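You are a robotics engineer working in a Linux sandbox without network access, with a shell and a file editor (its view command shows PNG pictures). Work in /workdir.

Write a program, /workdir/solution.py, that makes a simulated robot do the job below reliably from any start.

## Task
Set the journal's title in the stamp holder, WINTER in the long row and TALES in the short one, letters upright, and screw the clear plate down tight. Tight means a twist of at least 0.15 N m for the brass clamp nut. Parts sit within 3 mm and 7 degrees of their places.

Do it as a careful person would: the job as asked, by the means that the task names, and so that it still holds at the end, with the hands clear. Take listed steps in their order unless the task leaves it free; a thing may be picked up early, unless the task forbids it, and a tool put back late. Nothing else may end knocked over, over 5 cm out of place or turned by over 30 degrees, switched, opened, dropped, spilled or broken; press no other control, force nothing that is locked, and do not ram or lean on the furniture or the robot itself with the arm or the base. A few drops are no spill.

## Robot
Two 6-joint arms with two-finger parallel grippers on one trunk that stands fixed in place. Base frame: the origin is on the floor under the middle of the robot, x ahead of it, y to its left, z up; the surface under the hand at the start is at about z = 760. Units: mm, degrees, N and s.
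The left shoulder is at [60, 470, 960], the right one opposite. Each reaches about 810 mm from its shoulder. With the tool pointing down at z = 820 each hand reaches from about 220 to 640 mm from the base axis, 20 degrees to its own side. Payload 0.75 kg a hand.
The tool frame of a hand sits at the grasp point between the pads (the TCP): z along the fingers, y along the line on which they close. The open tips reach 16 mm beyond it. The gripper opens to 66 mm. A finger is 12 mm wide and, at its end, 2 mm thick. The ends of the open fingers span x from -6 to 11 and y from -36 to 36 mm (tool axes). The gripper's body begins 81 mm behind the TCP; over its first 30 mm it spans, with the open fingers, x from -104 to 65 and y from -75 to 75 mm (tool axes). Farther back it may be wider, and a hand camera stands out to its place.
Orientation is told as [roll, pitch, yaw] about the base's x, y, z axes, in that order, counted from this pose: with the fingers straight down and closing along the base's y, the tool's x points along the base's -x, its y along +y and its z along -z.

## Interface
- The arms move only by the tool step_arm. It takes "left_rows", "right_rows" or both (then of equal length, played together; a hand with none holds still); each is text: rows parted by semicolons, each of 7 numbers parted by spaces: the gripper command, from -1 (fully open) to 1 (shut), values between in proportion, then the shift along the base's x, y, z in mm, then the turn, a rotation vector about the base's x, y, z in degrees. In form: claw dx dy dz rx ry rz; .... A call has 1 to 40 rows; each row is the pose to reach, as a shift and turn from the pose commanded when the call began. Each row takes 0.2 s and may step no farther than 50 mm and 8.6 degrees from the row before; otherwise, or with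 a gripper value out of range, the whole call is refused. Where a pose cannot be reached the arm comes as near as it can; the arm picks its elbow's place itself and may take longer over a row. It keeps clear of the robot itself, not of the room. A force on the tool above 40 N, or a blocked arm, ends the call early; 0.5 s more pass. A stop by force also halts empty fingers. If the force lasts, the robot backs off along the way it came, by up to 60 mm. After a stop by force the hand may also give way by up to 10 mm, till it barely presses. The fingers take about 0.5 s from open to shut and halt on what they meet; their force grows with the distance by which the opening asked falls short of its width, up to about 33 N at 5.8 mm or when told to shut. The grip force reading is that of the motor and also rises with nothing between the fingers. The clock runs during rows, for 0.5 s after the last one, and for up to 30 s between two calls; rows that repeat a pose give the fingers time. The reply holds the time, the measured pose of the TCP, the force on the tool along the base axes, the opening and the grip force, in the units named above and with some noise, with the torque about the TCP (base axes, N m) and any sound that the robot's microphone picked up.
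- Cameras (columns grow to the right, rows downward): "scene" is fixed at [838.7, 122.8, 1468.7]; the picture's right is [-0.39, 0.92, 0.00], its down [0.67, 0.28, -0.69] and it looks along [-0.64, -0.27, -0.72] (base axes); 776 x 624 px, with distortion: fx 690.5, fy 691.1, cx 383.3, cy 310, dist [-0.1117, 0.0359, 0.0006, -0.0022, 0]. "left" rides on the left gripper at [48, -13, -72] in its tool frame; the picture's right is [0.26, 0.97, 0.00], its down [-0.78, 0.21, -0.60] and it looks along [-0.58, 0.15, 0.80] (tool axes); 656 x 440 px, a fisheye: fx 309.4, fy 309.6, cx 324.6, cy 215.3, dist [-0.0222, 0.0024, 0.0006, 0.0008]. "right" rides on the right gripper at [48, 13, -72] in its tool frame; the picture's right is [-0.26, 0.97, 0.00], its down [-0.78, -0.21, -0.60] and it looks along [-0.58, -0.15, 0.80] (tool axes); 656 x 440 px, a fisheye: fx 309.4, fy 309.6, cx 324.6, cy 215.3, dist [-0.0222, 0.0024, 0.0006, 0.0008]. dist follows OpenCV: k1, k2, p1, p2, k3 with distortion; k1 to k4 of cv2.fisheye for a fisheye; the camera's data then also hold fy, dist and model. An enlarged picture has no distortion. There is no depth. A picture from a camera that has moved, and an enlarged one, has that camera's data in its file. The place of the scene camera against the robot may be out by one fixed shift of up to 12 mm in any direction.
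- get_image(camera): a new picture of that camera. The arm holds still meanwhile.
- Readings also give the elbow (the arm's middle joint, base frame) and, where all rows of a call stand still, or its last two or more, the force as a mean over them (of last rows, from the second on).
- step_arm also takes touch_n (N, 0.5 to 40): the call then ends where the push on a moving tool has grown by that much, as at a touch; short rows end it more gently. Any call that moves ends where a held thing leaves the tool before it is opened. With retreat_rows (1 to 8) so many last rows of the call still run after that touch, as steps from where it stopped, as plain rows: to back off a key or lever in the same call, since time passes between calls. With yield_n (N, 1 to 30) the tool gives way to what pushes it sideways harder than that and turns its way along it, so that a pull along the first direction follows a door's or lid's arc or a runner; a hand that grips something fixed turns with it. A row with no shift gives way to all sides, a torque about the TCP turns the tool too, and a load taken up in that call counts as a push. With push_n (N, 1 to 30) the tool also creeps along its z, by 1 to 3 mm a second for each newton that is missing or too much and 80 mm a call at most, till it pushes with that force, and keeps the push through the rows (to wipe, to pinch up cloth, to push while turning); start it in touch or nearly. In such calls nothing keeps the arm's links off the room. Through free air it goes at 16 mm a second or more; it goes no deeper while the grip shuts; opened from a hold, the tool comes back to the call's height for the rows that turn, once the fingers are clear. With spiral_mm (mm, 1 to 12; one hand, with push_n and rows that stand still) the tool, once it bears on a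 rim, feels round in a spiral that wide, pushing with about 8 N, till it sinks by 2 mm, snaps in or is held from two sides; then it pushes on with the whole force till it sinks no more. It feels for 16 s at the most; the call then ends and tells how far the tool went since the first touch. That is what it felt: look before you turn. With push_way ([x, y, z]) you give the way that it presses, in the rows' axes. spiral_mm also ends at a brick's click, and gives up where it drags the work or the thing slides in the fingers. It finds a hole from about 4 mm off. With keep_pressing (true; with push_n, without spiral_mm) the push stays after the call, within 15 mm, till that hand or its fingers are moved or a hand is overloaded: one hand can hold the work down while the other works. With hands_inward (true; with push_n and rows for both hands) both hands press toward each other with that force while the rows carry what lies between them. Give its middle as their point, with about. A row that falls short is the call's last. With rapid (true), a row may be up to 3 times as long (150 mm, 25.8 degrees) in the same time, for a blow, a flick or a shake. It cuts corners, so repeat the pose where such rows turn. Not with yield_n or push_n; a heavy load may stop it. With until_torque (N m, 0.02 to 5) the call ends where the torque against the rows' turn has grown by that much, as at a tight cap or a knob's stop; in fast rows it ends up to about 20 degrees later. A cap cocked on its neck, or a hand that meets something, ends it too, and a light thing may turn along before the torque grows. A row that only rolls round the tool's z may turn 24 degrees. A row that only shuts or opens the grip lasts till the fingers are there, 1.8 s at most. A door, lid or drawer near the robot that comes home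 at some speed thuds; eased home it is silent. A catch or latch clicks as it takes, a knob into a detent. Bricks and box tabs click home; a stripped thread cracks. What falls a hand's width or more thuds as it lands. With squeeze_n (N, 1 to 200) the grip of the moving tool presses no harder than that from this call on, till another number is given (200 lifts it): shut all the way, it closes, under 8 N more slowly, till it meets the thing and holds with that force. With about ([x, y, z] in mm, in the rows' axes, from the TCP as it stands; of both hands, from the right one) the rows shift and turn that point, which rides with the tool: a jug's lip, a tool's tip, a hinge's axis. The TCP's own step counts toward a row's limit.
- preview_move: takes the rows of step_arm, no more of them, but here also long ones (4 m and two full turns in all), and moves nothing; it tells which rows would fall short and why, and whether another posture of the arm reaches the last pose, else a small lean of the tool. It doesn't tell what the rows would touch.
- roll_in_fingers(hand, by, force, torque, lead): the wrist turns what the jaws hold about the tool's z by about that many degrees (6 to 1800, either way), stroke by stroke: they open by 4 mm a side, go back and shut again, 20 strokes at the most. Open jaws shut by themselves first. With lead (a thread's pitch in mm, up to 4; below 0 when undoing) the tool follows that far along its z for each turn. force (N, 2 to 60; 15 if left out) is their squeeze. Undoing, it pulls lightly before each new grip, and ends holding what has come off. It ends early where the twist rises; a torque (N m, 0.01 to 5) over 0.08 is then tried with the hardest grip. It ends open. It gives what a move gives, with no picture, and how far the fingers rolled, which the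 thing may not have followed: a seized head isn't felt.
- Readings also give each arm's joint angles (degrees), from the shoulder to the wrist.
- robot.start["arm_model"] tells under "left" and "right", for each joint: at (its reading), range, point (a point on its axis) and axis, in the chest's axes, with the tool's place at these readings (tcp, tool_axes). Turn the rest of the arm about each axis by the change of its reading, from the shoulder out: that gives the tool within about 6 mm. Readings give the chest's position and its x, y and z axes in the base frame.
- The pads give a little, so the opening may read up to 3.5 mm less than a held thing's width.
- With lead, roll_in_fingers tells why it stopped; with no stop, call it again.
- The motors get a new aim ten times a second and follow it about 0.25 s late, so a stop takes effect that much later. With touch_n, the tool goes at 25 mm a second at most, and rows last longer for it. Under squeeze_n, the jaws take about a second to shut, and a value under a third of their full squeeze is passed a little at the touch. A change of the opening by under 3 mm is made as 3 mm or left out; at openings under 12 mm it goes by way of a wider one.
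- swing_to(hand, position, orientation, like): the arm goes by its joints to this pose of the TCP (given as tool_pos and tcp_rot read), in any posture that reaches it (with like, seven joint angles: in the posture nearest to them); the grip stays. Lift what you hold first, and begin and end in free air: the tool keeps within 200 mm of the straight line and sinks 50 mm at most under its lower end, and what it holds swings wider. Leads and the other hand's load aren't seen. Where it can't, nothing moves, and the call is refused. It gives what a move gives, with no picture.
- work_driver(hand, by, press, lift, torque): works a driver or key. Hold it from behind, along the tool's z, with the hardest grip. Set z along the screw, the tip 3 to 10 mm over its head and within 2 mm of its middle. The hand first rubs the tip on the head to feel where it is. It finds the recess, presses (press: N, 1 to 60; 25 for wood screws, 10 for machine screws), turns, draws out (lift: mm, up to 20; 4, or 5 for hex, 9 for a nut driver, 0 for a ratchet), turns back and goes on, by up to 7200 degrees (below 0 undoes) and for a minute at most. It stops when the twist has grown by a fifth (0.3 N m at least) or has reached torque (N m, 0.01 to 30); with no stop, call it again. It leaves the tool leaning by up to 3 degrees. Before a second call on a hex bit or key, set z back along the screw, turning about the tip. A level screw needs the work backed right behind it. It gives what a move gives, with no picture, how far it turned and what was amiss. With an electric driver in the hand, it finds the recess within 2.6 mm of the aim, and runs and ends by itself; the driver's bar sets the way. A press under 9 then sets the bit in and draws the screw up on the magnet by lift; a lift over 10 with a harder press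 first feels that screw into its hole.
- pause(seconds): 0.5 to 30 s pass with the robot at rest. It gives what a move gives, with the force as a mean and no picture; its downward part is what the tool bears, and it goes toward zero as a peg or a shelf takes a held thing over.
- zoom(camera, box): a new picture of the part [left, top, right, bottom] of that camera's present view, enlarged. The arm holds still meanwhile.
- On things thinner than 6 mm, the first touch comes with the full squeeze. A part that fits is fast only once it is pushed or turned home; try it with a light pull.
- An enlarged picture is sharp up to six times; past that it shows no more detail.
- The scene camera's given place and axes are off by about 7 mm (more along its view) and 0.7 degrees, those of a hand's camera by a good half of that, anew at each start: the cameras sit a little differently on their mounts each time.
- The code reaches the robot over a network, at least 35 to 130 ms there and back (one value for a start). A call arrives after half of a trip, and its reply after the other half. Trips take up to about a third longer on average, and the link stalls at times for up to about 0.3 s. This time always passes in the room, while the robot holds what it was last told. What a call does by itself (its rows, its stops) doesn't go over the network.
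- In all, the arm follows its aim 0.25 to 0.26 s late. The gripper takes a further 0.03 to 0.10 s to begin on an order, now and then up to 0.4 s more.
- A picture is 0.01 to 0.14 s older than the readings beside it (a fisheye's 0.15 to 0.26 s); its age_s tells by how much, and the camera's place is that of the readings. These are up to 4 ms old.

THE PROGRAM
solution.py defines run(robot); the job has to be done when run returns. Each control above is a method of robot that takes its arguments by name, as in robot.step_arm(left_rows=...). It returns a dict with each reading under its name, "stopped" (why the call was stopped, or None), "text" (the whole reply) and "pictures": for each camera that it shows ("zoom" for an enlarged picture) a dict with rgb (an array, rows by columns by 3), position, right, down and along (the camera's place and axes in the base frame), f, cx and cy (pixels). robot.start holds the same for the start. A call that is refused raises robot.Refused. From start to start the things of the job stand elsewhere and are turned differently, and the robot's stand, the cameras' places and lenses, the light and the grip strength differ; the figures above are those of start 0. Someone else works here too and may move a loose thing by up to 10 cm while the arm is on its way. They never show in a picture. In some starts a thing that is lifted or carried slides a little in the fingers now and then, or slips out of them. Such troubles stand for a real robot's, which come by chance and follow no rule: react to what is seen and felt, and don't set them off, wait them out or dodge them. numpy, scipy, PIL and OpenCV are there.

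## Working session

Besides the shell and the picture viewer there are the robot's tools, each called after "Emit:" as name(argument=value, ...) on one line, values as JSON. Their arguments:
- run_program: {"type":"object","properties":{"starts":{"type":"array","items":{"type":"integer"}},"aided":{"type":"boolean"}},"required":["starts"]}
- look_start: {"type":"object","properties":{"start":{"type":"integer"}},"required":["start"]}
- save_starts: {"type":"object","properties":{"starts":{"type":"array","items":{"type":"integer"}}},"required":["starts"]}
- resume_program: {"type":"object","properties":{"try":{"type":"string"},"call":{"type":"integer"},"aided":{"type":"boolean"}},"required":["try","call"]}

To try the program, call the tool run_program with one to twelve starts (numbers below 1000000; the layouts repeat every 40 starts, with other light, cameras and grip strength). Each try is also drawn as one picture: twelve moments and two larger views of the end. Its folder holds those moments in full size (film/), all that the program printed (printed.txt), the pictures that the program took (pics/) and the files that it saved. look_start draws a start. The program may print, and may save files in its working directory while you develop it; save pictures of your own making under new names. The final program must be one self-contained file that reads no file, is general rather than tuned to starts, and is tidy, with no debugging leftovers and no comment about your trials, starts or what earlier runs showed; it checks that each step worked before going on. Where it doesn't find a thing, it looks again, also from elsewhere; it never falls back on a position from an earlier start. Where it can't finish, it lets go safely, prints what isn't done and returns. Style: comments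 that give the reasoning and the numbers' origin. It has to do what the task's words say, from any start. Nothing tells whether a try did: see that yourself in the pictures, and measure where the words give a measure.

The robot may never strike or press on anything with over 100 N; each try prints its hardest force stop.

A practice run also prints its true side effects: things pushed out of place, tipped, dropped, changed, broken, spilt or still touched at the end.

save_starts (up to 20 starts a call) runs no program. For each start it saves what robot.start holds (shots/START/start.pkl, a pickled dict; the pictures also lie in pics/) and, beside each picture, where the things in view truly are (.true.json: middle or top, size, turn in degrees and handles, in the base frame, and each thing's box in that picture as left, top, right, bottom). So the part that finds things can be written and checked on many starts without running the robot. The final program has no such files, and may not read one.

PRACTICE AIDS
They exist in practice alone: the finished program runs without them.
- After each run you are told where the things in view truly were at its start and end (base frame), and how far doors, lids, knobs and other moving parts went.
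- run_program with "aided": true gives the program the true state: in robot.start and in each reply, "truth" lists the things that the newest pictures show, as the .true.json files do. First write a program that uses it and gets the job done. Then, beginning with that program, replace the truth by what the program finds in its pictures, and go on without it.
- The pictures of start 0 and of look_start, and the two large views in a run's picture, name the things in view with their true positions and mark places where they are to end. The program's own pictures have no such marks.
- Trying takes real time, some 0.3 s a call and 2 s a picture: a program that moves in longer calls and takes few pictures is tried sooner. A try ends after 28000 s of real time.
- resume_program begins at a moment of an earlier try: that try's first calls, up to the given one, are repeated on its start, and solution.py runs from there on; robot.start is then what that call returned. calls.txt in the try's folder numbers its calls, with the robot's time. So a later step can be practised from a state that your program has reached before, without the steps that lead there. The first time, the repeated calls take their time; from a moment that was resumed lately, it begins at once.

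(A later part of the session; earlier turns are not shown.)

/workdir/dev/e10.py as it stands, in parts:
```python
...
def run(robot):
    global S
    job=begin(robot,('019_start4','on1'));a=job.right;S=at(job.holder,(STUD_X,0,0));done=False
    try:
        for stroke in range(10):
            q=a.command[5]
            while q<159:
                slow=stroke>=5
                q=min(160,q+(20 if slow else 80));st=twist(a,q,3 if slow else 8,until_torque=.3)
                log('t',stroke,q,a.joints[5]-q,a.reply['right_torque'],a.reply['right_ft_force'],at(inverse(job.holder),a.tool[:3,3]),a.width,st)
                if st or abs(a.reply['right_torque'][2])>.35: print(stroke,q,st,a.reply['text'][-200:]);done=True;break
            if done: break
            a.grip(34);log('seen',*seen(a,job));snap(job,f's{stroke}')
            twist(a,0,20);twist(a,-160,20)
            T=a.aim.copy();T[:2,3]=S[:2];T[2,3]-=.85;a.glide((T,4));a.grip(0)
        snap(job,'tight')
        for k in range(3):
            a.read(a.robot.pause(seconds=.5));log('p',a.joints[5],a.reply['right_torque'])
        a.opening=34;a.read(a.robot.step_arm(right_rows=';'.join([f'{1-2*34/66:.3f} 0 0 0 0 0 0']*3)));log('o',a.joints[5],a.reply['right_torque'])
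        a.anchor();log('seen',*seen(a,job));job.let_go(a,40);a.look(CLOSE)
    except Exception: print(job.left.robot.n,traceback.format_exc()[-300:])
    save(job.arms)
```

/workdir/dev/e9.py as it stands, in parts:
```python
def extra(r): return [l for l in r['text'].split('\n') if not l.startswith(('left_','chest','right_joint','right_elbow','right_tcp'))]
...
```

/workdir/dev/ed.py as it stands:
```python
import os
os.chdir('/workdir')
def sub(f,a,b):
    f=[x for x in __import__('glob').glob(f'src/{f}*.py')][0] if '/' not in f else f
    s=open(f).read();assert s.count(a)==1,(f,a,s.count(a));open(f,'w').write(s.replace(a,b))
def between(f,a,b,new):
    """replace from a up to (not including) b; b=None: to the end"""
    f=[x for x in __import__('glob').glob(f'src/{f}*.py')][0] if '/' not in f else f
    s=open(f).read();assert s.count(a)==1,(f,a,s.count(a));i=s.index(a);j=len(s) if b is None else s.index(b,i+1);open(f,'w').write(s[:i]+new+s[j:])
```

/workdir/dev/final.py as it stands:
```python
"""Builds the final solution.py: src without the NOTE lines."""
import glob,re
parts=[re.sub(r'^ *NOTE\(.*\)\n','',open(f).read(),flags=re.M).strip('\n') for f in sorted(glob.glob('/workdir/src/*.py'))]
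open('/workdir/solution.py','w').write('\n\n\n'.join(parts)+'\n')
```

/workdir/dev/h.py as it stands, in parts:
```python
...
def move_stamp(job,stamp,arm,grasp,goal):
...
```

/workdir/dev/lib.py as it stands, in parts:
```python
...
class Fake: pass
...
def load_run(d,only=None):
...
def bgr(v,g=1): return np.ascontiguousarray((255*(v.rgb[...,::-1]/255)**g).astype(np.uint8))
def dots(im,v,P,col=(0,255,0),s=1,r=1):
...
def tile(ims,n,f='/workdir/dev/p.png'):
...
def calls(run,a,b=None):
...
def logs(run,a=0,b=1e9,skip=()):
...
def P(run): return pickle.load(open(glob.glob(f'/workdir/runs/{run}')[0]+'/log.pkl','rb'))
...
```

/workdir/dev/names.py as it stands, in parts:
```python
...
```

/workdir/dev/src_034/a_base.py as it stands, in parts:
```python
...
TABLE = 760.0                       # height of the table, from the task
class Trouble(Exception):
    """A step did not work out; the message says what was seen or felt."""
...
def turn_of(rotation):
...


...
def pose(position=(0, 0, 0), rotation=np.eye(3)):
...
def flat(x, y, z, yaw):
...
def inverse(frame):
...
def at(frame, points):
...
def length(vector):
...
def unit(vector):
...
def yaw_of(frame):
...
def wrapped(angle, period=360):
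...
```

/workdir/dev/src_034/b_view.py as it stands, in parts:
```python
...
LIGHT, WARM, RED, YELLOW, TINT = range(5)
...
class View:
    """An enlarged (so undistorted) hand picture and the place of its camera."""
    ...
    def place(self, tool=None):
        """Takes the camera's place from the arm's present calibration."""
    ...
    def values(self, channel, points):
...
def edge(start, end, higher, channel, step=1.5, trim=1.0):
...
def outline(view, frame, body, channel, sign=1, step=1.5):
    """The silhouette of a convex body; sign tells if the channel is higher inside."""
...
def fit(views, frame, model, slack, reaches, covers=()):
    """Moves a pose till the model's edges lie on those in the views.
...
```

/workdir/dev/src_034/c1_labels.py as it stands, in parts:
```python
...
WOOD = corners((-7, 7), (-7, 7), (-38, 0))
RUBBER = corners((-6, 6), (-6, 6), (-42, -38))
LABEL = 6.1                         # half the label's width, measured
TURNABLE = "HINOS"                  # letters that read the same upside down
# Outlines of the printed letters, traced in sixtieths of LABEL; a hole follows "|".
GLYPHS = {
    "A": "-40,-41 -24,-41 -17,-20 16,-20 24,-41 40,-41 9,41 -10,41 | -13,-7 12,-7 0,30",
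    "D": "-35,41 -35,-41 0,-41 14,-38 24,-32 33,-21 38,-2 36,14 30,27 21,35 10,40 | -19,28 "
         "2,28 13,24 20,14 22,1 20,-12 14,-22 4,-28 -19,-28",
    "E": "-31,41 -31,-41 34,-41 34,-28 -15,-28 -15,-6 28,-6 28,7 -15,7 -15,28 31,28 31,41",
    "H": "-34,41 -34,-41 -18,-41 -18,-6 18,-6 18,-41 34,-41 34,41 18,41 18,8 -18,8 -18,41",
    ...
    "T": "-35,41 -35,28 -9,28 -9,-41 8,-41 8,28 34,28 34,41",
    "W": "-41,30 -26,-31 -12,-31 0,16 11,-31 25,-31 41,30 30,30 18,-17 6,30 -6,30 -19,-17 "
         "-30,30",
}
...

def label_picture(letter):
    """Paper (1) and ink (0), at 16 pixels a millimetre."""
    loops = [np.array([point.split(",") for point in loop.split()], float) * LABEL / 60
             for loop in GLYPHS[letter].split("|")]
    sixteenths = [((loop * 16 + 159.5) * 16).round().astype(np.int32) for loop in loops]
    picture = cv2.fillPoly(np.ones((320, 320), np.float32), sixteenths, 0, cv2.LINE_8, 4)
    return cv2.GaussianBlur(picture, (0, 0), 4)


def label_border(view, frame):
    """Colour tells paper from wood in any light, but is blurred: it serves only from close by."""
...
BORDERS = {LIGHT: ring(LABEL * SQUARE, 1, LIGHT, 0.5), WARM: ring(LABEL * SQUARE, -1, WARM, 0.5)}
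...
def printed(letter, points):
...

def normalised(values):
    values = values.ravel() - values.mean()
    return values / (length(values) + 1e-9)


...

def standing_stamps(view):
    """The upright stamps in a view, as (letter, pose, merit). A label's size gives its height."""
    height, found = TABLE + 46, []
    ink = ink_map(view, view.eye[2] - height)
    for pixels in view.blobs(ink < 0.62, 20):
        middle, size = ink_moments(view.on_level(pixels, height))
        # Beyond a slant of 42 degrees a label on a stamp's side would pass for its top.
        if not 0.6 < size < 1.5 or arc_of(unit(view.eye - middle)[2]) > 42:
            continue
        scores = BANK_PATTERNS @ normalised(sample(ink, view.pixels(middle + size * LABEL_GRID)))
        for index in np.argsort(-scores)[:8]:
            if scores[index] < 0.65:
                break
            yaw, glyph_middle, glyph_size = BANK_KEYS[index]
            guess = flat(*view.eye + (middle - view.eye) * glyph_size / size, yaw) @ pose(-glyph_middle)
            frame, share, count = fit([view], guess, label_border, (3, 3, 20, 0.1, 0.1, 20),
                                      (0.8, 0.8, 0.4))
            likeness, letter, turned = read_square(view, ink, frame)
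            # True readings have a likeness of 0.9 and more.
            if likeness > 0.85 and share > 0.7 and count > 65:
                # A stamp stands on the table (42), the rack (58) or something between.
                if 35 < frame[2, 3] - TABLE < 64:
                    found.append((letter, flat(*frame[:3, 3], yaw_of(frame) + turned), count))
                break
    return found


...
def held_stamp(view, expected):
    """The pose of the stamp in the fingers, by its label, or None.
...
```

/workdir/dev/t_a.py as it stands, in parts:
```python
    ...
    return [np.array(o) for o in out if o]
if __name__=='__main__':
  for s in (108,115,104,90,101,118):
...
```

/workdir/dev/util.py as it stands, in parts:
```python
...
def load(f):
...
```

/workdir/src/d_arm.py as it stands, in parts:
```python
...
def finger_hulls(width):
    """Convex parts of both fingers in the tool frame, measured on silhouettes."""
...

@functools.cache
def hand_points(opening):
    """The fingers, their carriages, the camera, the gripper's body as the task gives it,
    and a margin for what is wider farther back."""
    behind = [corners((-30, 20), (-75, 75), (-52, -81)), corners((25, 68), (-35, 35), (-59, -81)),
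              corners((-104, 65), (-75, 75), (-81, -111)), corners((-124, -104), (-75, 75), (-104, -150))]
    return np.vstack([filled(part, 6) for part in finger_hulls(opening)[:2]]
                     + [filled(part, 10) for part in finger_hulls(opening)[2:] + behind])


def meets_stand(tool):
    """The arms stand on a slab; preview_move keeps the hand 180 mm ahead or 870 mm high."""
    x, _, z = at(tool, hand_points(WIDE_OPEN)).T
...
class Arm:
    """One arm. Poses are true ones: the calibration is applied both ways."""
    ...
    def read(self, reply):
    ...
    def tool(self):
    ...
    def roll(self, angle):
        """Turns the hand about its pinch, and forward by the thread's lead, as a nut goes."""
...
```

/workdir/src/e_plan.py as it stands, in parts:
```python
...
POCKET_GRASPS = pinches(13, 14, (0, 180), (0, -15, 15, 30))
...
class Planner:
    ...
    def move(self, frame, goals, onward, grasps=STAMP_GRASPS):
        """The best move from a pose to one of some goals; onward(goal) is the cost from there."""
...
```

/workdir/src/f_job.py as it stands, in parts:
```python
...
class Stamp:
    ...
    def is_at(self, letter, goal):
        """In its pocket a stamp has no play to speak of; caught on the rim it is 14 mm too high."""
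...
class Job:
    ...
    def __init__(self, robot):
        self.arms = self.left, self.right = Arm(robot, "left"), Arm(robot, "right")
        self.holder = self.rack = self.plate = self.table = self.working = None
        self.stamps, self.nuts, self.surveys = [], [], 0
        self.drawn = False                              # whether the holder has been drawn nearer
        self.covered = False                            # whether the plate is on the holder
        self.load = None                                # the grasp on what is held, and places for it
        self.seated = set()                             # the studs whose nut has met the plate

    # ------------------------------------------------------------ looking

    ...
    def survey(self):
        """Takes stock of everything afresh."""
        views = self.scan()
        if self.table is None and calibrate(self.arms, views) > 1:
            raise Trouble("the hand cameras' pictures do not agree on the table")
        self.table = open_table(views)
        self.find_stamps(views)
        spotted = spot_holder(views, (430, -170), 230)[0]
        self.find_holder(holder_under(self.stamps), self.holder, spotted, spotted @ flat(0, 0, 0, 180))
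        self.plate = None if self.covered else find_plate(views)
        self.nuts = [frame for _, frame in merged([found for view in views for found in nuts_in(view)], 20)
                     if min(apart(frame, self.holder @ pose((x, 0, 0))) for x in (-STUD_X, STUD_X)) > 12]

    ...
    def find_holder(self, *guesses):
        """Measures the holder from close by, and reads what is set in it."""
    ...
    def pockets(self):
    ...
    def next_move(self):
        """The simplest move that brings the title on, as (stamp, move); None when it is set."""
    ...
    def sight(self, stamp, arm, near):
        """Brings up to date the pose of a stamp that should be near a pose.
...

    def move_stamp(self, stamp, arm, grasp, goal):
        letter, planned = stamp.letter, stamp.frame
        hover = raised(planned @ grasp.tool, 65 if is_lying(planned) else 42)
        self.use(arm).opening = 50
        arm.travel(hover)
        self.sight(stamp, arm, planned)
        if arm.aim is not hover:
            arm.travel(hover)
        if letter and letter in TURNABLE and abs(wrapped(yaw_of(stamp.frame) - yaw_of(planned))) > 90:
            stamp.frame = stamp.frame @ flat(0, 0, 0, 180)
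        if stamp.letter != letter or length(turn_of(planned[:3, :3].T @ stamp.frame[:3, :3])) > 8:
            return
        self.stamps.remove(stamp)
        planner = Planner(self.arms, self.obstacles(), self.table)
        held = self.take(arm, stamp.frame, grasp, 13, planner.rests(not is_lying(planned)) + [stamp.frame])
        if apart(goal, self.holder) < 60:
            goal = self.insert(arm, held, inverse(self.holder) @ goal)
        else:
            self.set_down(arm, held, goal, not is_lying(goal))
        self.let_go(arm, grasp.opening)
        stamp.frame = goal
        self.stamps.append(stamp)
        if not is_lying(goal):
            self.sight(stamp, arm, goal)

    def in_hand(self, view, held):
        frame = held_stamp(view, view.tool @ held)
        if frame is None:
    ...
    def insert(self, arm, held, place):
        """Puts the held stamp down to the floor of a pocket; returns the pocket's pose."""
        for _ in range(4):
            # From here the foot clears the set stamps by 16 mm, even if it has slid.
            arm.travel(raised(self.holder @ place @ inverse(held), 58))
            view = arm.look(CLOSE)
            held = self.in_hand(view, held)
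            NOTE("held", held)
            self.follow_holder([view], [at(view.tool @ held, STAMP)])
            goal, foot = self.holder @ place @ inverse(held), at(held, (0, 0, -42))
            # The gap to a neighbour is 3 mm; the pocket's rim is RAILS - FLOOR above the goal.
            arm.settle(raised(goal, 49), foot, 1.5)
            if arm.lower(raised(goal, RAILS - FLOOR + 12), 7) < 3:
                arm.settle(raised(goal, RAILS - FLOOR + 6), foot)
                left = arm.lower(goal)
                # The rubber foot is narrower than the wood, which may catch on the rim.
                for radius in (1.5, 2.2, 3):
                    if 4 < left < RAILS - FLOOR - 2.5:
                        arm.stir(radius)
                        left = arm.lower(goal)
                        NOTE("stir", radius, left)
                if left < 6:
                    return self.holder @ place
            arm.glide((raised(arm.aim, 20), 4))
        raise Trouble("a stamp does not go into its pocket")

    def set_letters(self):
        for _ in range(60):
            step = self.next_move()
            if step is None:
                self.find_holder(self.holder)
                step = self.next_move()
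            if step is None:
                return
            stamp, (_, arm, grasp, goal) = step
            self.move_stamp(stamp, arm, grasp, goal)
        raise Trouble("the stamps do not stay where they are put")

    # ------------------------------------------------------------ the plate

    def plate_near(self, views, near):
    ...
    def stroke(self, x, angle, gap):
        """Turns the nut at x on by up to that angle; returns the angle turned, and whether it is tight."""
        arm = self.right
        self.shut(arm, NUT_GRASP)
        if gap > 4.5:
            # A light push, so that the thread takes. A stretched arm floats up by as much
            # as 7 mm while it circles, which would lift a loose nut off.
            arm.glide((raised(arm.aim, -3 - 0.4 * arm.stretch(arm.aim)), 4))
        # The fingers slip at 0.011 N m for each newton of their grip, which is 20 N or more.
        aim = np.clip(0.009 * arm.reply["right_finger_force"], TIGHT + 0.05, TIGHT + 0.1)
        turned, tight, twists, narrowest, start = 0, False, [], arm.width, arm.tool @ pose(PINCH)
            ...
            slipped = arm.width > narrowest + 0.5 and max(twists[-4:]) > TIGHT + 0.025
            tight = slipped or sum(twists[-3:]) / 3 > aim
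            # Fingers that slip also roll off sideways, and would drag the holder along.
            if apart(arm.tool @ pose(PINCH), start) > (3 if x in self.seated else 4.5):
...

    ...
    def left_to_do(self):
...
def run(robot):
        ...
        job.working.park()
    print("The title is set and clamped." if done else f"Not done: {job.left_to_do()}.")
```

View /workdir/dev/p.png

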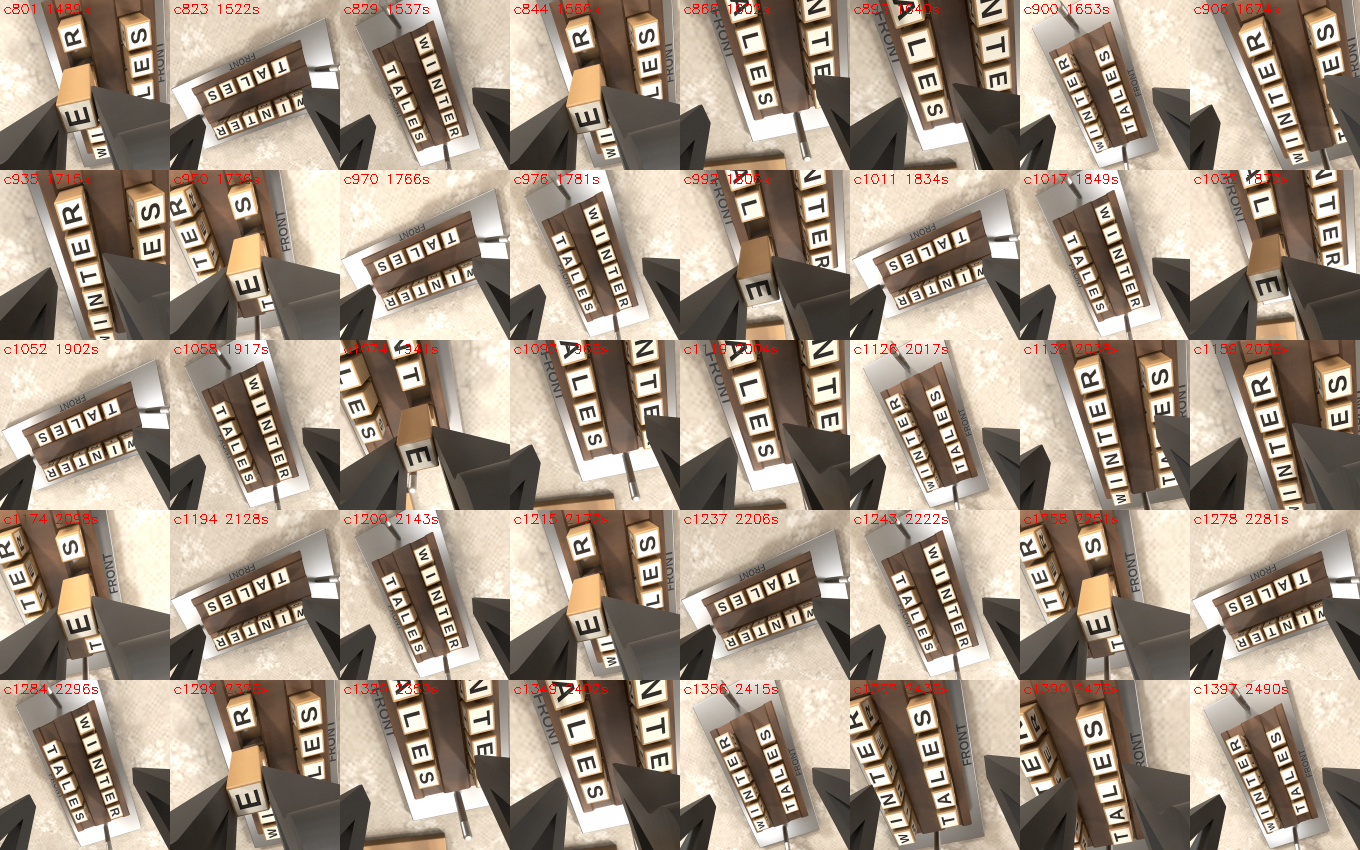

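```bash
cd /workdir/dev; cat >> lib.py <<'EOF'
def raw_views(run,t0,t1,side='right',width=66):
    """views of a run without log, with the camera places as read (uncalibrated)"""
    Z=[(int(l.split()[0]),float(l.split()[1])) for l in open(f'/workdir/runs/{run}/calls.txt') if l.split()[3]=='zoom']
    F=sorted(glob.glob(f'/workdir/runs/{run}/pics/*zoom.png'),key=lambda f:int(os.path.basename(f).split('_')[0]));V=[]
    r=Fake();r.start=P('034_start161')['start'];a=Arm(r,side);a.width=width
    for (c,t),f in zip(Z,F):
        if t0<=t<=t1:
            p=json.load(open(f[:-3]+'json'));p['rgb']=cv2.imread(f)[...,::-1].copy();v=View(p,a)
            u,_,w=np.linalg.svd(np.array([p['right'],p['down'],p['along']]).T);v.place(pose(p['position'],u@w)@inverse(a.mount));v.call,v.time=c,t;V.append(v)
    return V
EOF
cat > t_e.py <<'EOF'
from lib import *
for t0,t1 in((1520,1540),(1764,1783)):
    V=raw_views('036_start273',t0,t1)
    for v in V:
        S=standing_stamps(v);print(v.call,'px/mm %.1f'%(v.f/length(S[0][1][:3,3]-v.eye)),' '.join(f'{k}:{T[2,3]-760:.0f}/{yaw_of(T):.0f}/{c}' for k,T,c in sorted(S,key=lambda s:(s[1][0,3]>np.mean([q[1][0,3] for q in S]),-s[1][1,3]))))
EOF
python3 t_e.py
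```

```text
823 px/mm 3.9 T:42/-79/92 A:43/-79/92 L:43/-79/92 E:54/-84/74 S:45/-79/88 I:45/-79/92 N:45/-79/82 T:47/-79/91 E:54/-80/83 R:53/-80/91
826 px/mm 3.9 T:47/-78/92 A:48/-78/92 L:48/-79/85 E:58/-73/74 S:48/-79/92 W:49/-78/92 I:53/101/91 N:55/-79/92 T:56/-79/85 E:58/-85/81 R:58/-79/90
829 px/mm 4.1 T:43/-79/92 A:44/-78/78 L:44/-79/92 E:47/-79/69 S:47/-78/84 W:54/-78/91 I:45/-78/92 N:45/-79/92 T:47/-79/92 E:57/-83/83 R:57/-79/90
970 px/mm 3.9 T:43/-79/92 A:44/-79/92 L:44/-79/92 E:55/-84/75 S:46/-79/72 I:46/101/92 N:53/-85/66 T:55/-80/91 E:55/-79/90 R:55/-79/91
973 px/mm 3.9 T:47/-78/92 A:48/-79/92 L:47/-79/92 E:57/-73/73 S:48/-79/92 W:49/-79/92 I:51/101/92 N:56/-79/69 T:50/-79/92 E:58/-84/79 R:58/-79/90
976 px/mm 4.1 T:44/-78/71 A:45/-78/91 L:46/-79/92 E:57/-79/90 S:51/-78/89 W:55/-78/89 I:45/-79/92 N:46/-79/92 T:47/-79/92 E:58/-83/84 R:58/-79/90
```

```bash
cd /workdir/dev; cat > t_g.py <<'EOF'
from lib import *
import lib,collections
from multiprocessing import Pool
def loops(letter): return [np.c_[np.array([p.split(",") for p in loop.split()],float)*LABEL/60,np.zeros(len(loop.split()))] for loop in GLYPHS[letter].split("|")]
def ink_edges(letter):
    rows=[]
    for L in loops(letter):
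        for a,b in zip(L,np.roll(L,-1,0)):
            side=unit(np.cross(b-a,(0,0,1)));m=(a+b)/2
            s=np.sign(np.diff(printed(letter,np.array([[m-.3*side,m+.3*side]]))[0])[0])
            rows.append(edge(a,b,s*side,LIGHT,.5,min(.5,length(a-b)/2)))
    return np.vstack(rows)
INK={k:ink_edges(k) for k in GLYPHS}
SL=(3,3,20,.1,.1,20)
def variants(v,k,T):
    g=fit([v],T,lambda v,f:INK[k],SL,(.8,.8,.4))[0]
    b=fit([v],g,lambda v,f:np.vstack([INK[k],label_border(v,f)]),SL,(.4,.3))[0]
    return [T,g,b]
def one(run):
    out=[]
    if run=='273':
        V=[v for t0,t1 in((1520,1540),(1764,1783),(2126,2145)) for v in raw_views('036_start273',t0,t1)]
        for v in V: v.kind='raw'
    else:
        D,A,V=load_run(run,lambda i,p:p['extra']['who'][0] in('find_holder','sight') or 'scan' in p['extra']['who'] and i<24)
        for v in V: v.kind=v.extra['who'][0]
    for v in V:
        S=[(k,variants(v,k,T)) for k,T,c in standing_stamps(v)]
        if v.kind in('raw','find_holder'):
            S=[s for s in S if abs(wrapped(yaw_of(s[1][1])+85,180))<25]
            if len(S)<9: continue
            mid=np.median([s[1][1][:3,3] for s in S],0);S=[s for s in S if length(s[1][1][:2,3]-mid[:2])<60]
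            z0=np.median([s[1][1][2,3] for s in S]) if v.kind=='raw' else 810;y0=np.median([wrapped(yaw_of(s[1][1])+85,180) for s in S])-85
            out+=[(v.kind,k,[T[2,3]-z0 for T in Ts],[wrapped(yaw_of(T)-y0,180) for T in Ts]) for k,Ts in S]
        else:
            out+=[(v.kind,k,[T[2,3]-Ts[0][2,3] for T in Ts],[wrapped(yaw_of(T)-yaw_of(Ts[0])) for T in Ts]) for k,Ts in S]
    return out
if __name__=='__main__':
    runs=['273']+[os.path.basename(f) for f in sorted(glob.glob('/workdir/runs/034_*'))]
    R=sum(Pool(6).map(one,runs),[]);pickle.dump(R,open('g.pkl','wb'))
    for kind in('raw','find_holder','scan','sight'):
        Z=np.array([r[2] for r in R if r[0]==kind]);Y=np.array([r[3] for r in R if r[0]==kind]);print(kind,len(Z))
        for i,n in enumerate(('border','ink','both')): print('  ',n,'z',np.percentile(Z[:,i],[0,1,10,50,90,99,100]).round(1),'yaw',np.percentile(Y[:,i],[0,1,10,50,90,99,100]).round(1))
    for kind in('find_holder','sight'): print(kind,{k:np.median([r[2] for r in R if r[0]==kind and r[1]==k],0).round(1).tolist() for k in GLYPHS if any(r[0]==kind and r[1]==k for r in R)})
EOF
nproc; time OMP_NUM_THREADS=1 python3 t_g.py
```

```text
2
raw 96
   border z [-7.5 -7.3 -6.2 -3.6  5.6  7.7  8. ] yaw [-6.2 -6.  -2.8 -0.1  0.2  5.6  5.8]
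   ink z [-3.2 -3.2 -1.6  0.   3.9  5.8  5.9] yaw [-1.8 -1.7 -0.5  0.   0.5  0.7  0.8]
   both z [-7.3 -7.1 -6.1 -3.7  1.7  5.4  6. ] yaw [-1.  -0.7 -0.5 -0.1  0.4  0.5  0.6]
find_holder 834
   border z [-3.5 -3.1 -2.3 -0.9  2.3  8.7 10.1] yaw [-6.6 -5.7 -0.4 -0.   0.3  1.4  6.4]
   ink z [-1.5 -0.1  1.4  3.3  5.2  8.3  9.4] yaw [-1.7 -1.4 -0.6  0.   0.5  1.2  1.5]
   both z [-3.4 -2.9 -2.  -0.6  1.5  5.6 11.9] yaw [-0.9 -0.8 -0.4 -0.   0.3  1.   1.9]
scan 538
   border z [0. 0. 0. 0. 0. 0. 0.] yaw [0. 0. 0. 0. 0. 0. 0.]
   ink z [-5.7 -4.5 -1.7  0.7  5.4  9.  10.3] yaw [-6.  -1.9 -0.5 -0.   0.4  0.8  5.1]
   both z [-1.3 -1.1 -0.3  0.2  0.7  1.9  7.4] yaw [-4.5 -0.3 -0.1 -0.   0.1  0.2  0.3]
sight 703
   border z [0. 0. 0. 0. 0. 0. 0.] yaw [0. 0. 0. 0. 0. 0. 0.]
   ink z [-0.3  0.3  1.5  3.1  5.   6.6  8. ] yaw [-1.2 -0.7 -0.2 -0.   0.3  1.   1.3]
   both z [-0.3 -0.1  0.   0.1  0.7  3.3 11.9] yaw [-1.  -0.3 -0.1 -0.   0.   0.1  1.3]
find_holder {'A': [-1.1, 3.2, -0.9], 'E': [-0.6, 3.4, -0.2], 'I': [-1.0, 1.5, -0.9], 'L': [-1.1, 3.4, -0.9], 'N': [-1.1, 3.7, -0.7], 'R': [-0.6, 4.5, -0.4], 'S': [-0.9, 3.3, -0.7], 'T': [-1.1, 2.2, -0.8], 'W': [-0.4, 6.9, -0.1]}
sight {'A': [0.0, 2.5, 0.1], 'D': [0.0, 3.1, 0.2], 'E': [0.0, 3.0, 0.3], 'H': [0.0, 4.6, 0.2], 'I': [0.0, 1.9, 0.0], 'L': [0.0, 3.5, 0.1], 'N': [0.0, 3.5, 0.1], 'O': [0.0, 1.5, 0.1], 'P': [0.0, 2.9, 0.1], 'R': [0.0, 4.1, 0.1], 'S': [0.0, 3.2, 0.1], 'T': [0.0, 2.5, 0.1], 'W': [0.0, 5.8, 0.1]}
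real	0m45.053s
user	1m25.732s
sys	0m1.402s
```

```bash
cd /workdir/dev; sed -i 's|float)\*LABEL/60,np.zeros|float)*LABEL/60*(1.04 if letter=="W" else 1.022),np.zeros|; s|lambda v,f:np.vstack(\[INK\[k\],label_border(v,f)\]),SL,(.4,.3))|lambda v,f:np.vstack([INK[k],label_border(v,f)]),SL,(.3,))|' t_g.py; OMP_NUM_THREADS=1 python3 t_g.py | head -17
```

```text
raw 96
   border z [-4.5 -4.4 -3.2 -0.7  8.4 10.5 10.6] yaw [-6.2 -6.  -2.8 -0.1  0.2  5.6  5.7]
   ink z [-3.2 -2.7 -1.8  0.   3.   6.6  6.7] yaw [-1.9 -1.9 -0.5  0.   0.5  0.8  0.8]
   both z [-4.4 -4.4 -3.4 -1.8  1.6  5.2  7.5] yaw [-0.6 -0.6 -0.3  0.   0.3  0.5  0.5]
find_holder 834
   border z [-3.5 -3.1 -2.3 -0.9  2.3  8.7 10.1] yaw [-6.6 -5.8 -0.5 -0.   0.3  1.4  6.4]
   ink z [-4.6 -2.5 -1.1  0.5  2.1  3.6  4.7] yaw [-1.8 -1.5 -0.6  0.   0.5  1.2  1.5]
   both z [-3.4 -2.9 -2.1 -0.9  0.7  2.9  5.4] yaw [-0.9 -0.7 -0.3  0.   0.3  0.6  1.7]
scan 538
   border z [0. 0. 0. 0. 0. 0. 0.] yaw [0. 0. 0. 0. 0. 0. 0.]
   ink z [-9.3 -8.  -4.5 -1.1  1.4  3.8  5.6] yaw [-6.  -2.6 -0.6  0.   0.5  3.2  7.1]
   both z [-3.  -2.4 -1.2 -0.5  0.2  1.6  6.4] yaw [-4.5 -0.4 -0.2  0.   0.2  0.4  0.8]
sight 703
   border z [0. 0. 0. 0. 0. 0. 0.] yaw [0. 0. 0. 0. 0. 0. 0.]
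   ink z [-2.3 -1.6 -0.5  0.8  2.1  3.1  6.6] yaw [-1.3 -0.8 -0.2 -0.   0.3  1.1  1.3]
   both z [-0.9 -0.5 -0.1  0.1  0.3  0.8  3.2] yaw [-0.4 -0.1 -0.1  0.   0.1  0.2  0.3]
find_holder {'A': [-1.1, 0.1, -1.1], 'E': [-0.6, 0.4, -0.7], 'I': [-1.0, -0.5, -0.9], 'L': [-1.1, 0.7, -1.2], 'N': [-1.1, 0.7, -0.9], 'R': [-0.6, 2.1, -0.5], 'S': [-0.9, 0.4, -1.0], 'T': [-1.1, -0.4, -1.0], 'W': [-0.4, 1.9, -0.9]}
```

```bash
cd /workdir/dev; cat > /tmp/ed3.py <<'EOF'
import sys; sys.path.insert(0,'/workdir/dev')
from ed import *
sub('c1','''# Outlines of the printed letters, traced in sixtieths of LABEL; a hole follows "|".''','''# Outlines of the printed letters, traced in steps of 0.104 mm; a hole follows "|".''')
sub('c1','''    "W": "-41,30 -26,-31 -12,-31 0,16 11,-31 25,-31 41,30 30,30 18,-17 6,30 -6,30 -19,-17 "
         "-30,30",''','''    "W": "-42,31 -26,-32 -12,-32 0,16 11,-32 25,-32 42,31 31,31 18,-17 6,31 -6,31 -19,-17 "
         "-31,31",''')
between('c1','''def label_picture(letter):''','''    picture = cv2.fillPoly''','''def ink_loops(letter):
    return [0.104 * np.array([point.split(",") + [0] for point in loop.split()], float)
            for loop in GLYPHS[letter].split("|")]


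def label_picture(letter):
    """Paper (1) and ink (0), at 16 pixels a millimetre."""
    sixteenths = [((loop[:, :2] * 16 + 159.5) * 16).round().astype(np.int32) for loop in ink_loops(letter)]
''')
sub('c1','''def normalised(values):''','''@functools.cache
def ink_edges(letter):
    rows = []
    for loop in ink_loops(letter):
        for a, b in zip(loop, np.roll(loop, -1, 0)):
            side = unit(np.cross(b - a, (0, 0, 1)))
            on_paper = printed(letter, np.array([[(a + b) / 2 + 0.3 * side]]))[0, 0] > 0.5
            rows.append(edge(a, b, side if on_paper else -side, LIGHT, 0.5, min(0.5, length(a - b) / 2)))
    return np.vstack(rows)


def normalised(values):''')
sub('c1','''def standing_stamps(view):''','''def refined(view, letter, frame):
    """In glare the wood's edge may pass for the label's, which puts a stamp 10 mm too high.
    So the ink is fitted first, and the border only from close to where it then has to be."""
    frame, _, _ = fit([view], frame, lambda view, frame: ink_edges(letter), UPRIGHT, (0.8, 0.8, 0.4))
    frame, _, _ = fit([view], frame, lambda view, frame: np.vstack([ink_edges(letter), label_border(view, frame)]),
                      UPRIGHT, [0.3])
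    return flat(*frame[:3, 3], yaw_of(frame))


def standing_stamps(view):''')
sub('c1','''            frame, share, count = fit([view], guess, label_border, (3, 3, 20, 0.1, 0.1, 20),
                                      (0.8, 0.8, 0.4))
''','''            frame, share, count = fit([view], guess, label_border, UPRIGHT, (0.8, 0.8, 0.4))
''')
sub('c1','''                # A stamp stands on the table (42), the rack (58) or something between.
                if 35 < frame[2, 3] - TABLE < 64:
                    found.append((letter, flat(*frame[:3, 3], yaw_of(frame) + turned), count))
''','''                frame = refined(view, letter, frame @ flat(0, 0, 0, turned))
                # A stamp stands on the table (42), the rack (58) or something between.
                if 35 < frame[2, 3] - TABLE < 64:
                    found.append((letter, frame, count))
''')
sub('c1','''TURNABLE = "HINOS" ''','''UPRIGHT = (3, 3, 20, 0.1, 0.1, 20)  # slack in fitting a label that lies level
TURNABLE = "HINOS" ''')
sub('c1','''    frame, _, _ = fit([view], frame, lambda view, frame: ink_edges(letter), UPRIGHT, (0.8, 0.8, 0.4))
    frame, _, _ = fit([view], frame, lambda view, frame: np.vstack([ink_edges(letter), label_border(view, frame)]),
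                      UPRIGHT, [0.3])
''','''    whole = np.vstack([ink_edges(letter), label_border(view, frame)])
    frame, _, _ = fit([view], frame, lambda view, frame: ink_edges(letter), UPRIGHT, (0.8, 0.8, 0.4))
    frame, _, _ = fit([view], frame, lambda view, frame: whole, UPRIGHT, [0.3])
''')
# the close look has the last word
sub('f_','''    def move_stamp(self, stamp, arm, grasp, goal):
''','''    def move_stamp(self, stamp, arm, grasp, goal):
        """Makes a planned move, unless a close look speaks against it; returns whether it did."""
''')
sub('f_','''        if stamp.letter != letter or length(turn_of(planned[:3, :3].T @ stamp.frame[:3, :3])) > 8:
            return
''','''        if (stamp.letter != letter or length(turn_of(planned[:3, :3].T @ stamp.frame[:3, :3])) > 8
                or any(stamp.is_at(*pocket) for pocket in self.pockets())):
            return False
''')
sub('f_','''            self.sight(stamp, arm, goal)

''','''            self.sight(stamp, arm, goal)
        return True

''')
between('f_','''    def set_letters(self):''','''        raise Trouble("the stamps do not stay''','''    def set_letters(self):
        """Moves stamps till the title is set, and reads it over after the last move."""
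        changed = False
        for _ in range(60):
            step = self.next_move()
            if step is not None:
                stamp, (_, arm, grasp, goal) = step
                changed |= self.move_stamp(stamp, arm, grasp, goal)
            elif changed:
                self.find_holder(self.holder)
                changed = False
            else:
                return
''')
# report the twist
sub('f_','''        self.seated = set()                             # the studs whose nut has met the plate
''','''        self.seated = set()                             # the studs whose nut has met the plate
        self.twists = {}                                # the twist that each stud's nut has last borne
''')
sub('f_','''            tight = slipped or sum(twists[-3:]) / 3 > aim
''','''            self.twists[x] = max(twists[-4:]) if slipped else sum(twists[-3:]) / 3
            tight = slipped or self.twists[x] > aim
''')
sub('f_','''    print("The title is set and clamped." if done else f"Not done: {job.left_to_do()}.")''','''    if done:
        print("The title is set, and clamped with {:.2f} and {:.2f} N m.".format(*job.twists.values()))
    else:
        print(f"Not done: {job.left_to_do()}.")''')
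EOF
python3 /tmp/ed3.py; sed -i 's/;_ms(job,stamp,arm,grasp,goal);log(.moved.,stamp.letter,stamp.frame,goal)/;r=_ms(job,stamp,arm,grasp,goal);log("moved",stamp.letter,stamp.frame,goal,r);return r/' h.py; grep -n "_ms(" h.py | cut -c1-250; python3 zs.py 036_start243 200 1500 1 12 113
```

```text
45:    snap(job,job.left.robot.n);log('move',stamp.letter,arm.side,stamp.frame,grasp.tool,goal);r=_ms(job,stamp,arm,grasp,goal);log("moved",stamp.letter,stamp.frame,goal,r);return r
138 138
70
```

View /workdir/dev/p.png

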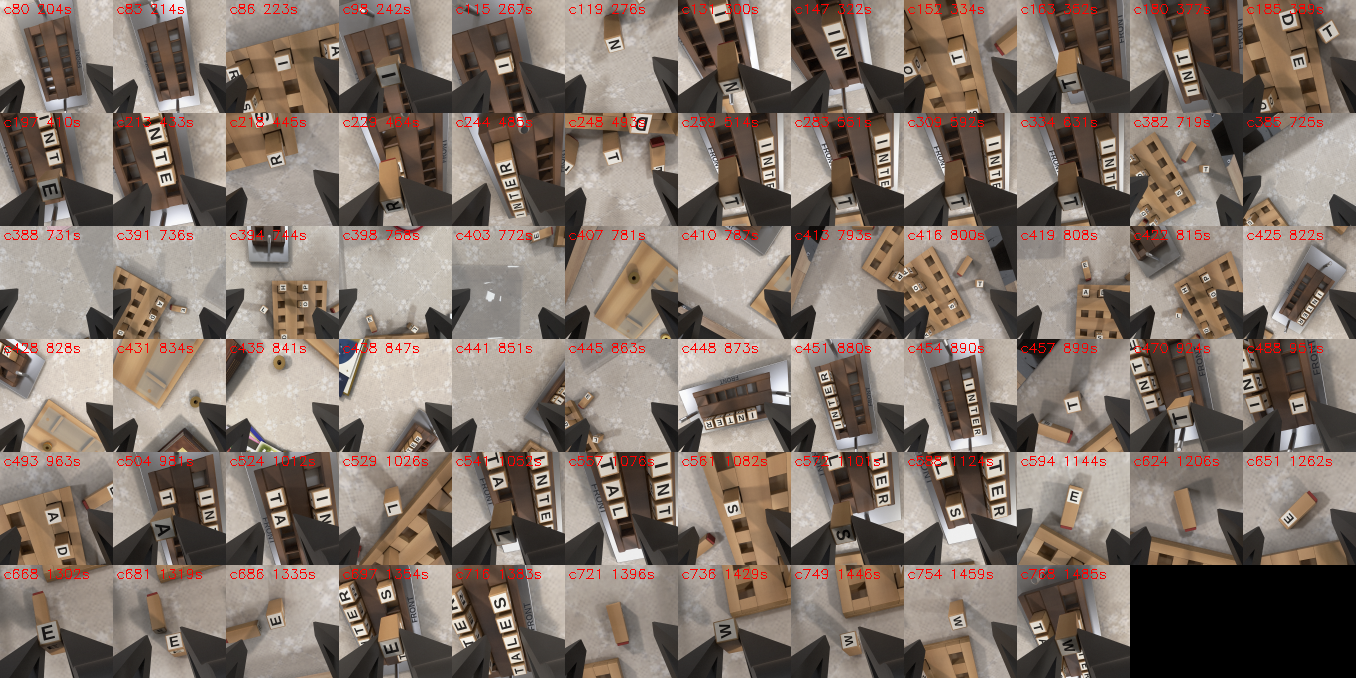

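```bash
cd /workdir/dev; python3 zs.py 036_start243 510 640 3 2 600; sed -n '259,284p' ../runs/036_start243/calls.txt | tr '\n' ';'
```

```text
138 138
2
259 513.5 s zoom;260 515.6 s step_arm;261 517.1 s step_arm;262 518.5 s step_arm;263 519.9 s step_arm;264 521.7 s step_arm;265 523.2 s step_arm;266 524.4 s step_arm;267 525.6 s step_arm;268 526.9 s step_arm;269 527.7 s step_arm;270 530.9 s step_arm;271 532.1 s step_arm;272 533.0 s step_arm;273 536.4 s step_arm;274 537.6 s step_arm;275 538.5 s step_arm;276 541.9 s step_arm;277 543.2 s step_arm;278 544.1 s step_arm;279 546.3 s step_arm;280 548.7 s step_arm;281 549.5 s swing_to;282 550.6 s pause;283 550.8 s zoom;284 552.8 s step_arm;
```

View /workdir/dev/p.png

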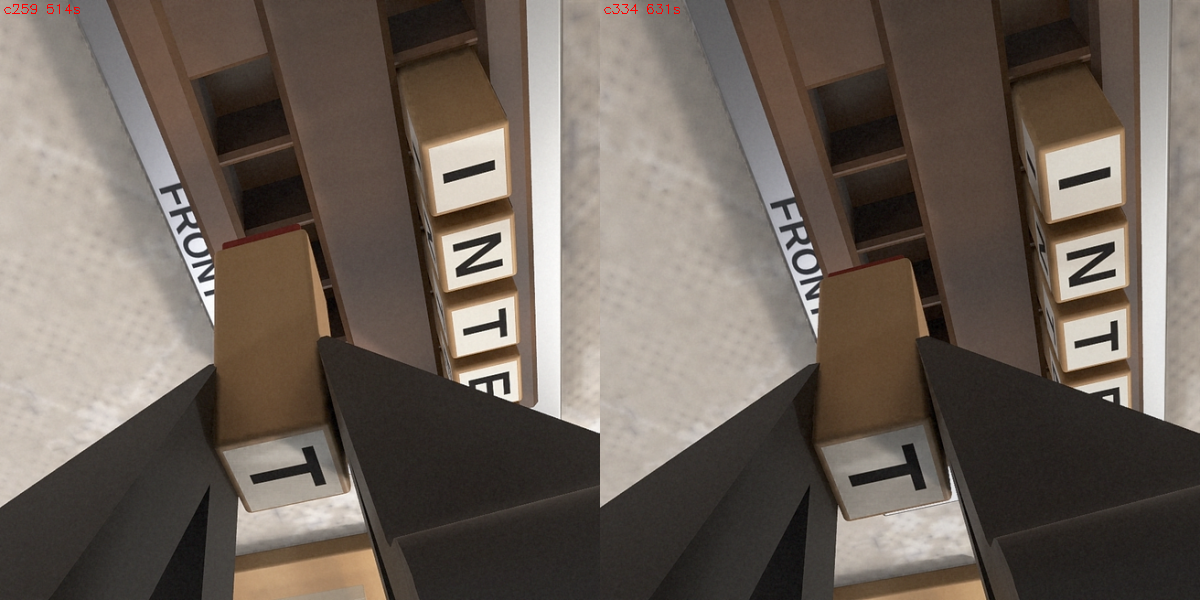

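```bash
cd /workdir/dev; cat > t.py <<'EOF'
from lib import *
D=P('034_start178');c=[l[0] for l in D['log'] if l[1]=='trouble'][0];print(c)
logs('034_start178',c-125,c+5)
import collections
n=collections.Counter()
for f in sorted(glob.glob('/workdir/runs/03[14]_*/log.pkl')):
    D=pickle.load(open(f,'rb'));cur=None
    for l in D['log']:
        if l[1]=='move': cur=[0,0]
        if l[1]=='held' and cur: cur[0]+=1
        if l[1]=='stir' and cur: cur[1]+=1
        if l[1] in('moved','trouble') and cur and cur[0]: n[tuple(cur)]+=1;cur=None
print(sorted(n.items()))
EOF
python3 t.py
```

```text
192
82 holder 0.11 0.0 0 [ 1.  -0.5  0.8]/[ 0.   0.  -1.8]
82 begin draw_holder 90.8 206.8
82 move W right [319.1 -80.6 808. ]/[  0.    0.  -89.7] [3.4 0.  3.2]/[  0. 180.   0.] [ 453.3 -194.2  810.8]/[  0.    0.  -89.7]
97 held [ 3.5 -0.1  2.5]/[   0.2 -179.8   -0.1]
97 holder 0.1 0.0 0 [-0.7  0.2  0. ]/[ 0.   0.  -0.1]
112 stir 1.5 -0.3
116 moved W [ 453.3 -193.9  810.6]/[  0.    0.  -89.6] [ 453.3 -194.2  810.8]/[  0.    0.  -89.7]
116 move N right [365.1  54.6 808. ]/[ 0.   0.  93.1] [-0.9  0.   3.5]/[  0. 165.   0.] [ 453.7 -227.7  810.8]/[  0.    0.  -89.8]
135 held [ 0.9  0.8 -2.5]/[   0.1 -161.7   -0.5]
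135 holder 0.13 0.0 0 [-0.2  0.1  0. ]/[0. 0. 0.]
151 held [ 1.1  1.  -2.8]/[   0.1 -162.4   -1.5]
151 holder 0.13 0.0 0 [-0.1 -0.2  0. ]/[ 0.   0.  -0.1]
166 held [ 1.1  1.  -2.8]/[   0.2 -162.6   -1.9]
166 holder 0.13 0.0 0 [ 0.2 -0.1  0. ]/[0. 0. 0.]
181 held [ 1.1  1.  -2.7]/[   0.3 -162.7   -2.1]
181 holder 0.13 0.0 0 [0. 0. 0.]/[0.  0.  0.1]
192 trouble a stamp does not go into its pocket
192 begin withdraw 90.8 374.7
[((1, 0), 215), ((1, 1), 1), ((2, 0), 6), ((4, 0), 1)]
```

```bash
cd /workdir/dev; cat > t.py <<'EOF'
from lib import *
S=raw_views('036_start243',100,215)[-8:];a=S[0].arm
def setup(v): v.place(np.eye(4))
def model(view, frame):
    edges = np.vstack([outline(view, frame, blade, LIGHT, -1, 1.0) for blade in finger_hulls(view.width)[:2]]);return edges[edges[:, 2] > -10]
for v in S: v.place(np.eye(4));v.hidden[:]=0
f,share,_=fit(S,np.eye(4),model,(4,4,7,.01,.01,.01),(9,5,2,1,.5));mount=inverse(f)@a.mount;print(share,f[:3,3])
ims=[]
for v in raw_views('036_start243',510,640,width=13):
    v.arm.mount=mount;v.place(np.eye(4));res=[]
    for g in POCKET_GRASPS:
        T=held_stamp(v,inverse(g.tool))
        if T is not None: res.append(T);print(v.call,inverse(g.tool)[:3,3].round(1),turn_of(inverse(g.tool)[:3,:3]).round(0),'->',T[:3,3].round(1),turn_of(T[:3,:3]).round(1),'foot',at(T,(0,0,-42)).round(1)) if abs(turn_of(inverse(g.tool)[:3,:3])[1])>150 else 0
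    im=bgr(v,.8);T=res[0];dots(im,v,at(T,np.vstack([outline(v,T,np.vstack([WOOD,RUBBER]),WARM)[:,:3],BORDERS[LIGHT][::3,:3]])));ims.append(im[200:600,160:460])
tile(ims,4)
EOF
python3 t.py
```

```text
0.8568548387096774 [-3.45 -1.7   5.35]
259 [3.4 0.  3.2] [  0. 180.   0.] -> [-1.7  0.1  2.8] [   0.2 -163.9    0.3] foot [10.   0.2 43.2]
259 [0.  0.  3.6] [  -0. -165.   -0.] -> [-1.7  0.1  2.8] [   0.2 -163.9    0.3] foot [10.   0.3 43.1]
259 [6.8 0.  3.6] [  0. 165.   0.] -> [-1.7  0.1  2.8] [   0.2 -163.9    0.3] foot [10.   0.2 43.2]
283 [3.4 0.  3.2] [  0. 180.   0.] -> [-1.5  0.2  2.5] [   0.5 -165.2   -0.4] foot [ 9.2  0.  43.1]
283 [0.  0.  3.6] [  -0. -165.   -0.] -> [-1.6  0.2  2.5] [   0.5 -165.2   -0.5] foot [ 9.2  0.  43.1]
283 [6.8 0.  3.6] [  0. 165.   0.] -> [-1.5  0.2  2.5] [   0.5 -165.2   -0.4] foot [ 9.2  0.  43. ]
309 [3.4 0.  3.2] [  0. 180.   0.] -> [-1.2  0.3  1.7] [   0.7 -168.6   -0.7] foot [ 7.1 -0.  42.9]
309 [0.  0.  3.6] [  -0. -165.   -0.] -> [-1.1  0.3  1.7] [   0.7 -168.6   -0.6] foot [ 7.1  0.  42.9]
309 [6.8 0.  3.6] [  0. 165.   0.] -> [-1.1  0.3  1.7] [   0.7 -168.6   -0.7] foot [ 7.1 -0.  42.9]
334 [3.4 0.  3.2] [  0. 180.   0.] -> [-0.8  0.3  1.1] [   0.6 -172.2   -0.9] foot [ 4.9 -0.1 42.7]
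334 [0.  0.  3.6] [  -0. -165.   -0.] -> [-0.8  0.3  1.1] [   0.6 -172.2   -0.9] foot [ 4.9 -0.1 42.7]
334 [6.8 0.  3.6] [  0. 165.   0.] -> [-0.8  0.3  1.1] [   0.6 -172.2   -0.9] foot [ 4.9 -0.1 42.7]
```

View /workdir/dev/p.png

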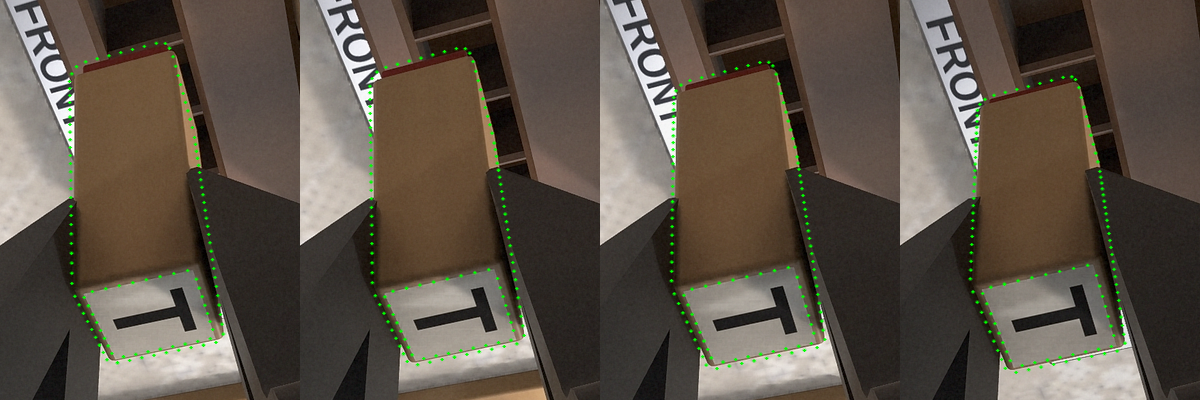

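```bash
cd /workdir/dev; python3 - <<'EOF'
from ed import *
sub('f_','''        for _ in range(4):
            # From here the foot''','''        # One slanting view is least sure along the row, so the last tries aim a little to either side.
        for aside in (0, 0, 1.3, -1.3):
            # From here the foot''')
sub('f_','''            goal, foot = self.holder @ place @ inverse(held), at(held, (0, 0, -42))
''','''            goal, foot = self.holder @ place @ pose((aside, 0, 0)) @ inverse(held), at(held, (0, 0, -42))
''')
EOF
cd /workdir/dev; cat > t_reg.py <<'EOF'
from lib import *
import lib
from multiprocessing import Pool
O={'NOTE':lambda *a:None}
for f in sorted(glob.glob('/workdir/dev/src_034/*.py')): exec(compile(open(f).read(),f,'exec'),O)
def one(run):
    D,A,V=load_run(run);out=[];held={l[0]:l[2] for l in D['log'] if l[1]=='held'}
    for v in V:
        w=v.extra['who'][0]
        if w in('scan','sight','find_holder') and (w!='scan' or v.index<24):
            a,b=O['standing_stamps'](v),standing_stamps(v)
            m=[min(((length(T[:3,3]-U[:3,3]),k==j) for j,U,_ in b),default=(99,False)) for k,T,_ in a]
            out.append((w,len(a),len(b),sum(d>12 or not s for d,s in m)))
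        if w=='insert' and v.extra['call'] in held and v.index%2:
            E=v.tool@held[v.extra['call']];a,b=O['held_stamp'](v,E),held_stamp(v,E)
            out.append(('held',a is None,b is None,0 if a is None or b is None else length(at(a,(0,0,-42))-at(b,(0,0,-42)))))
    return out
if __name__=='__main__':
    R=sum(Pool(2).map(one,[os.path.basename(f) for f in sorted(glob.glob('/workdir/runs/034_*'))]),[])
    for w in('scan','sight','find_holder'): print(w,np.sum([r[1:] for r in R if r[0]==w],0))
    H=np.array([r[1:] for r in R if r[0]=='held'],float);print(len(H),H[:,:2].sum(0),np.sort(H[:,2])[-6:])
EOF
time OMP_NUM_THREADS=1 python3 t_reg.py
```

```text
scan [538 534   4]
sight [703 703   0]
find_holder [837 839   0]
64 [0. 0.] [0.   0.02 0.03 0.11 0.11 0.16]
real	1m16.188s
user	2m26.066s
sys	0m1.183s
```

```bash
cd /workdir/dev; python3 final.py; python3 names.py; awk 'length>112 {print FNR": "length}' ../solution.py; cd ..
```

```text
unused {'PITCH', 'label_picture', 'run'}
unused methods []
```

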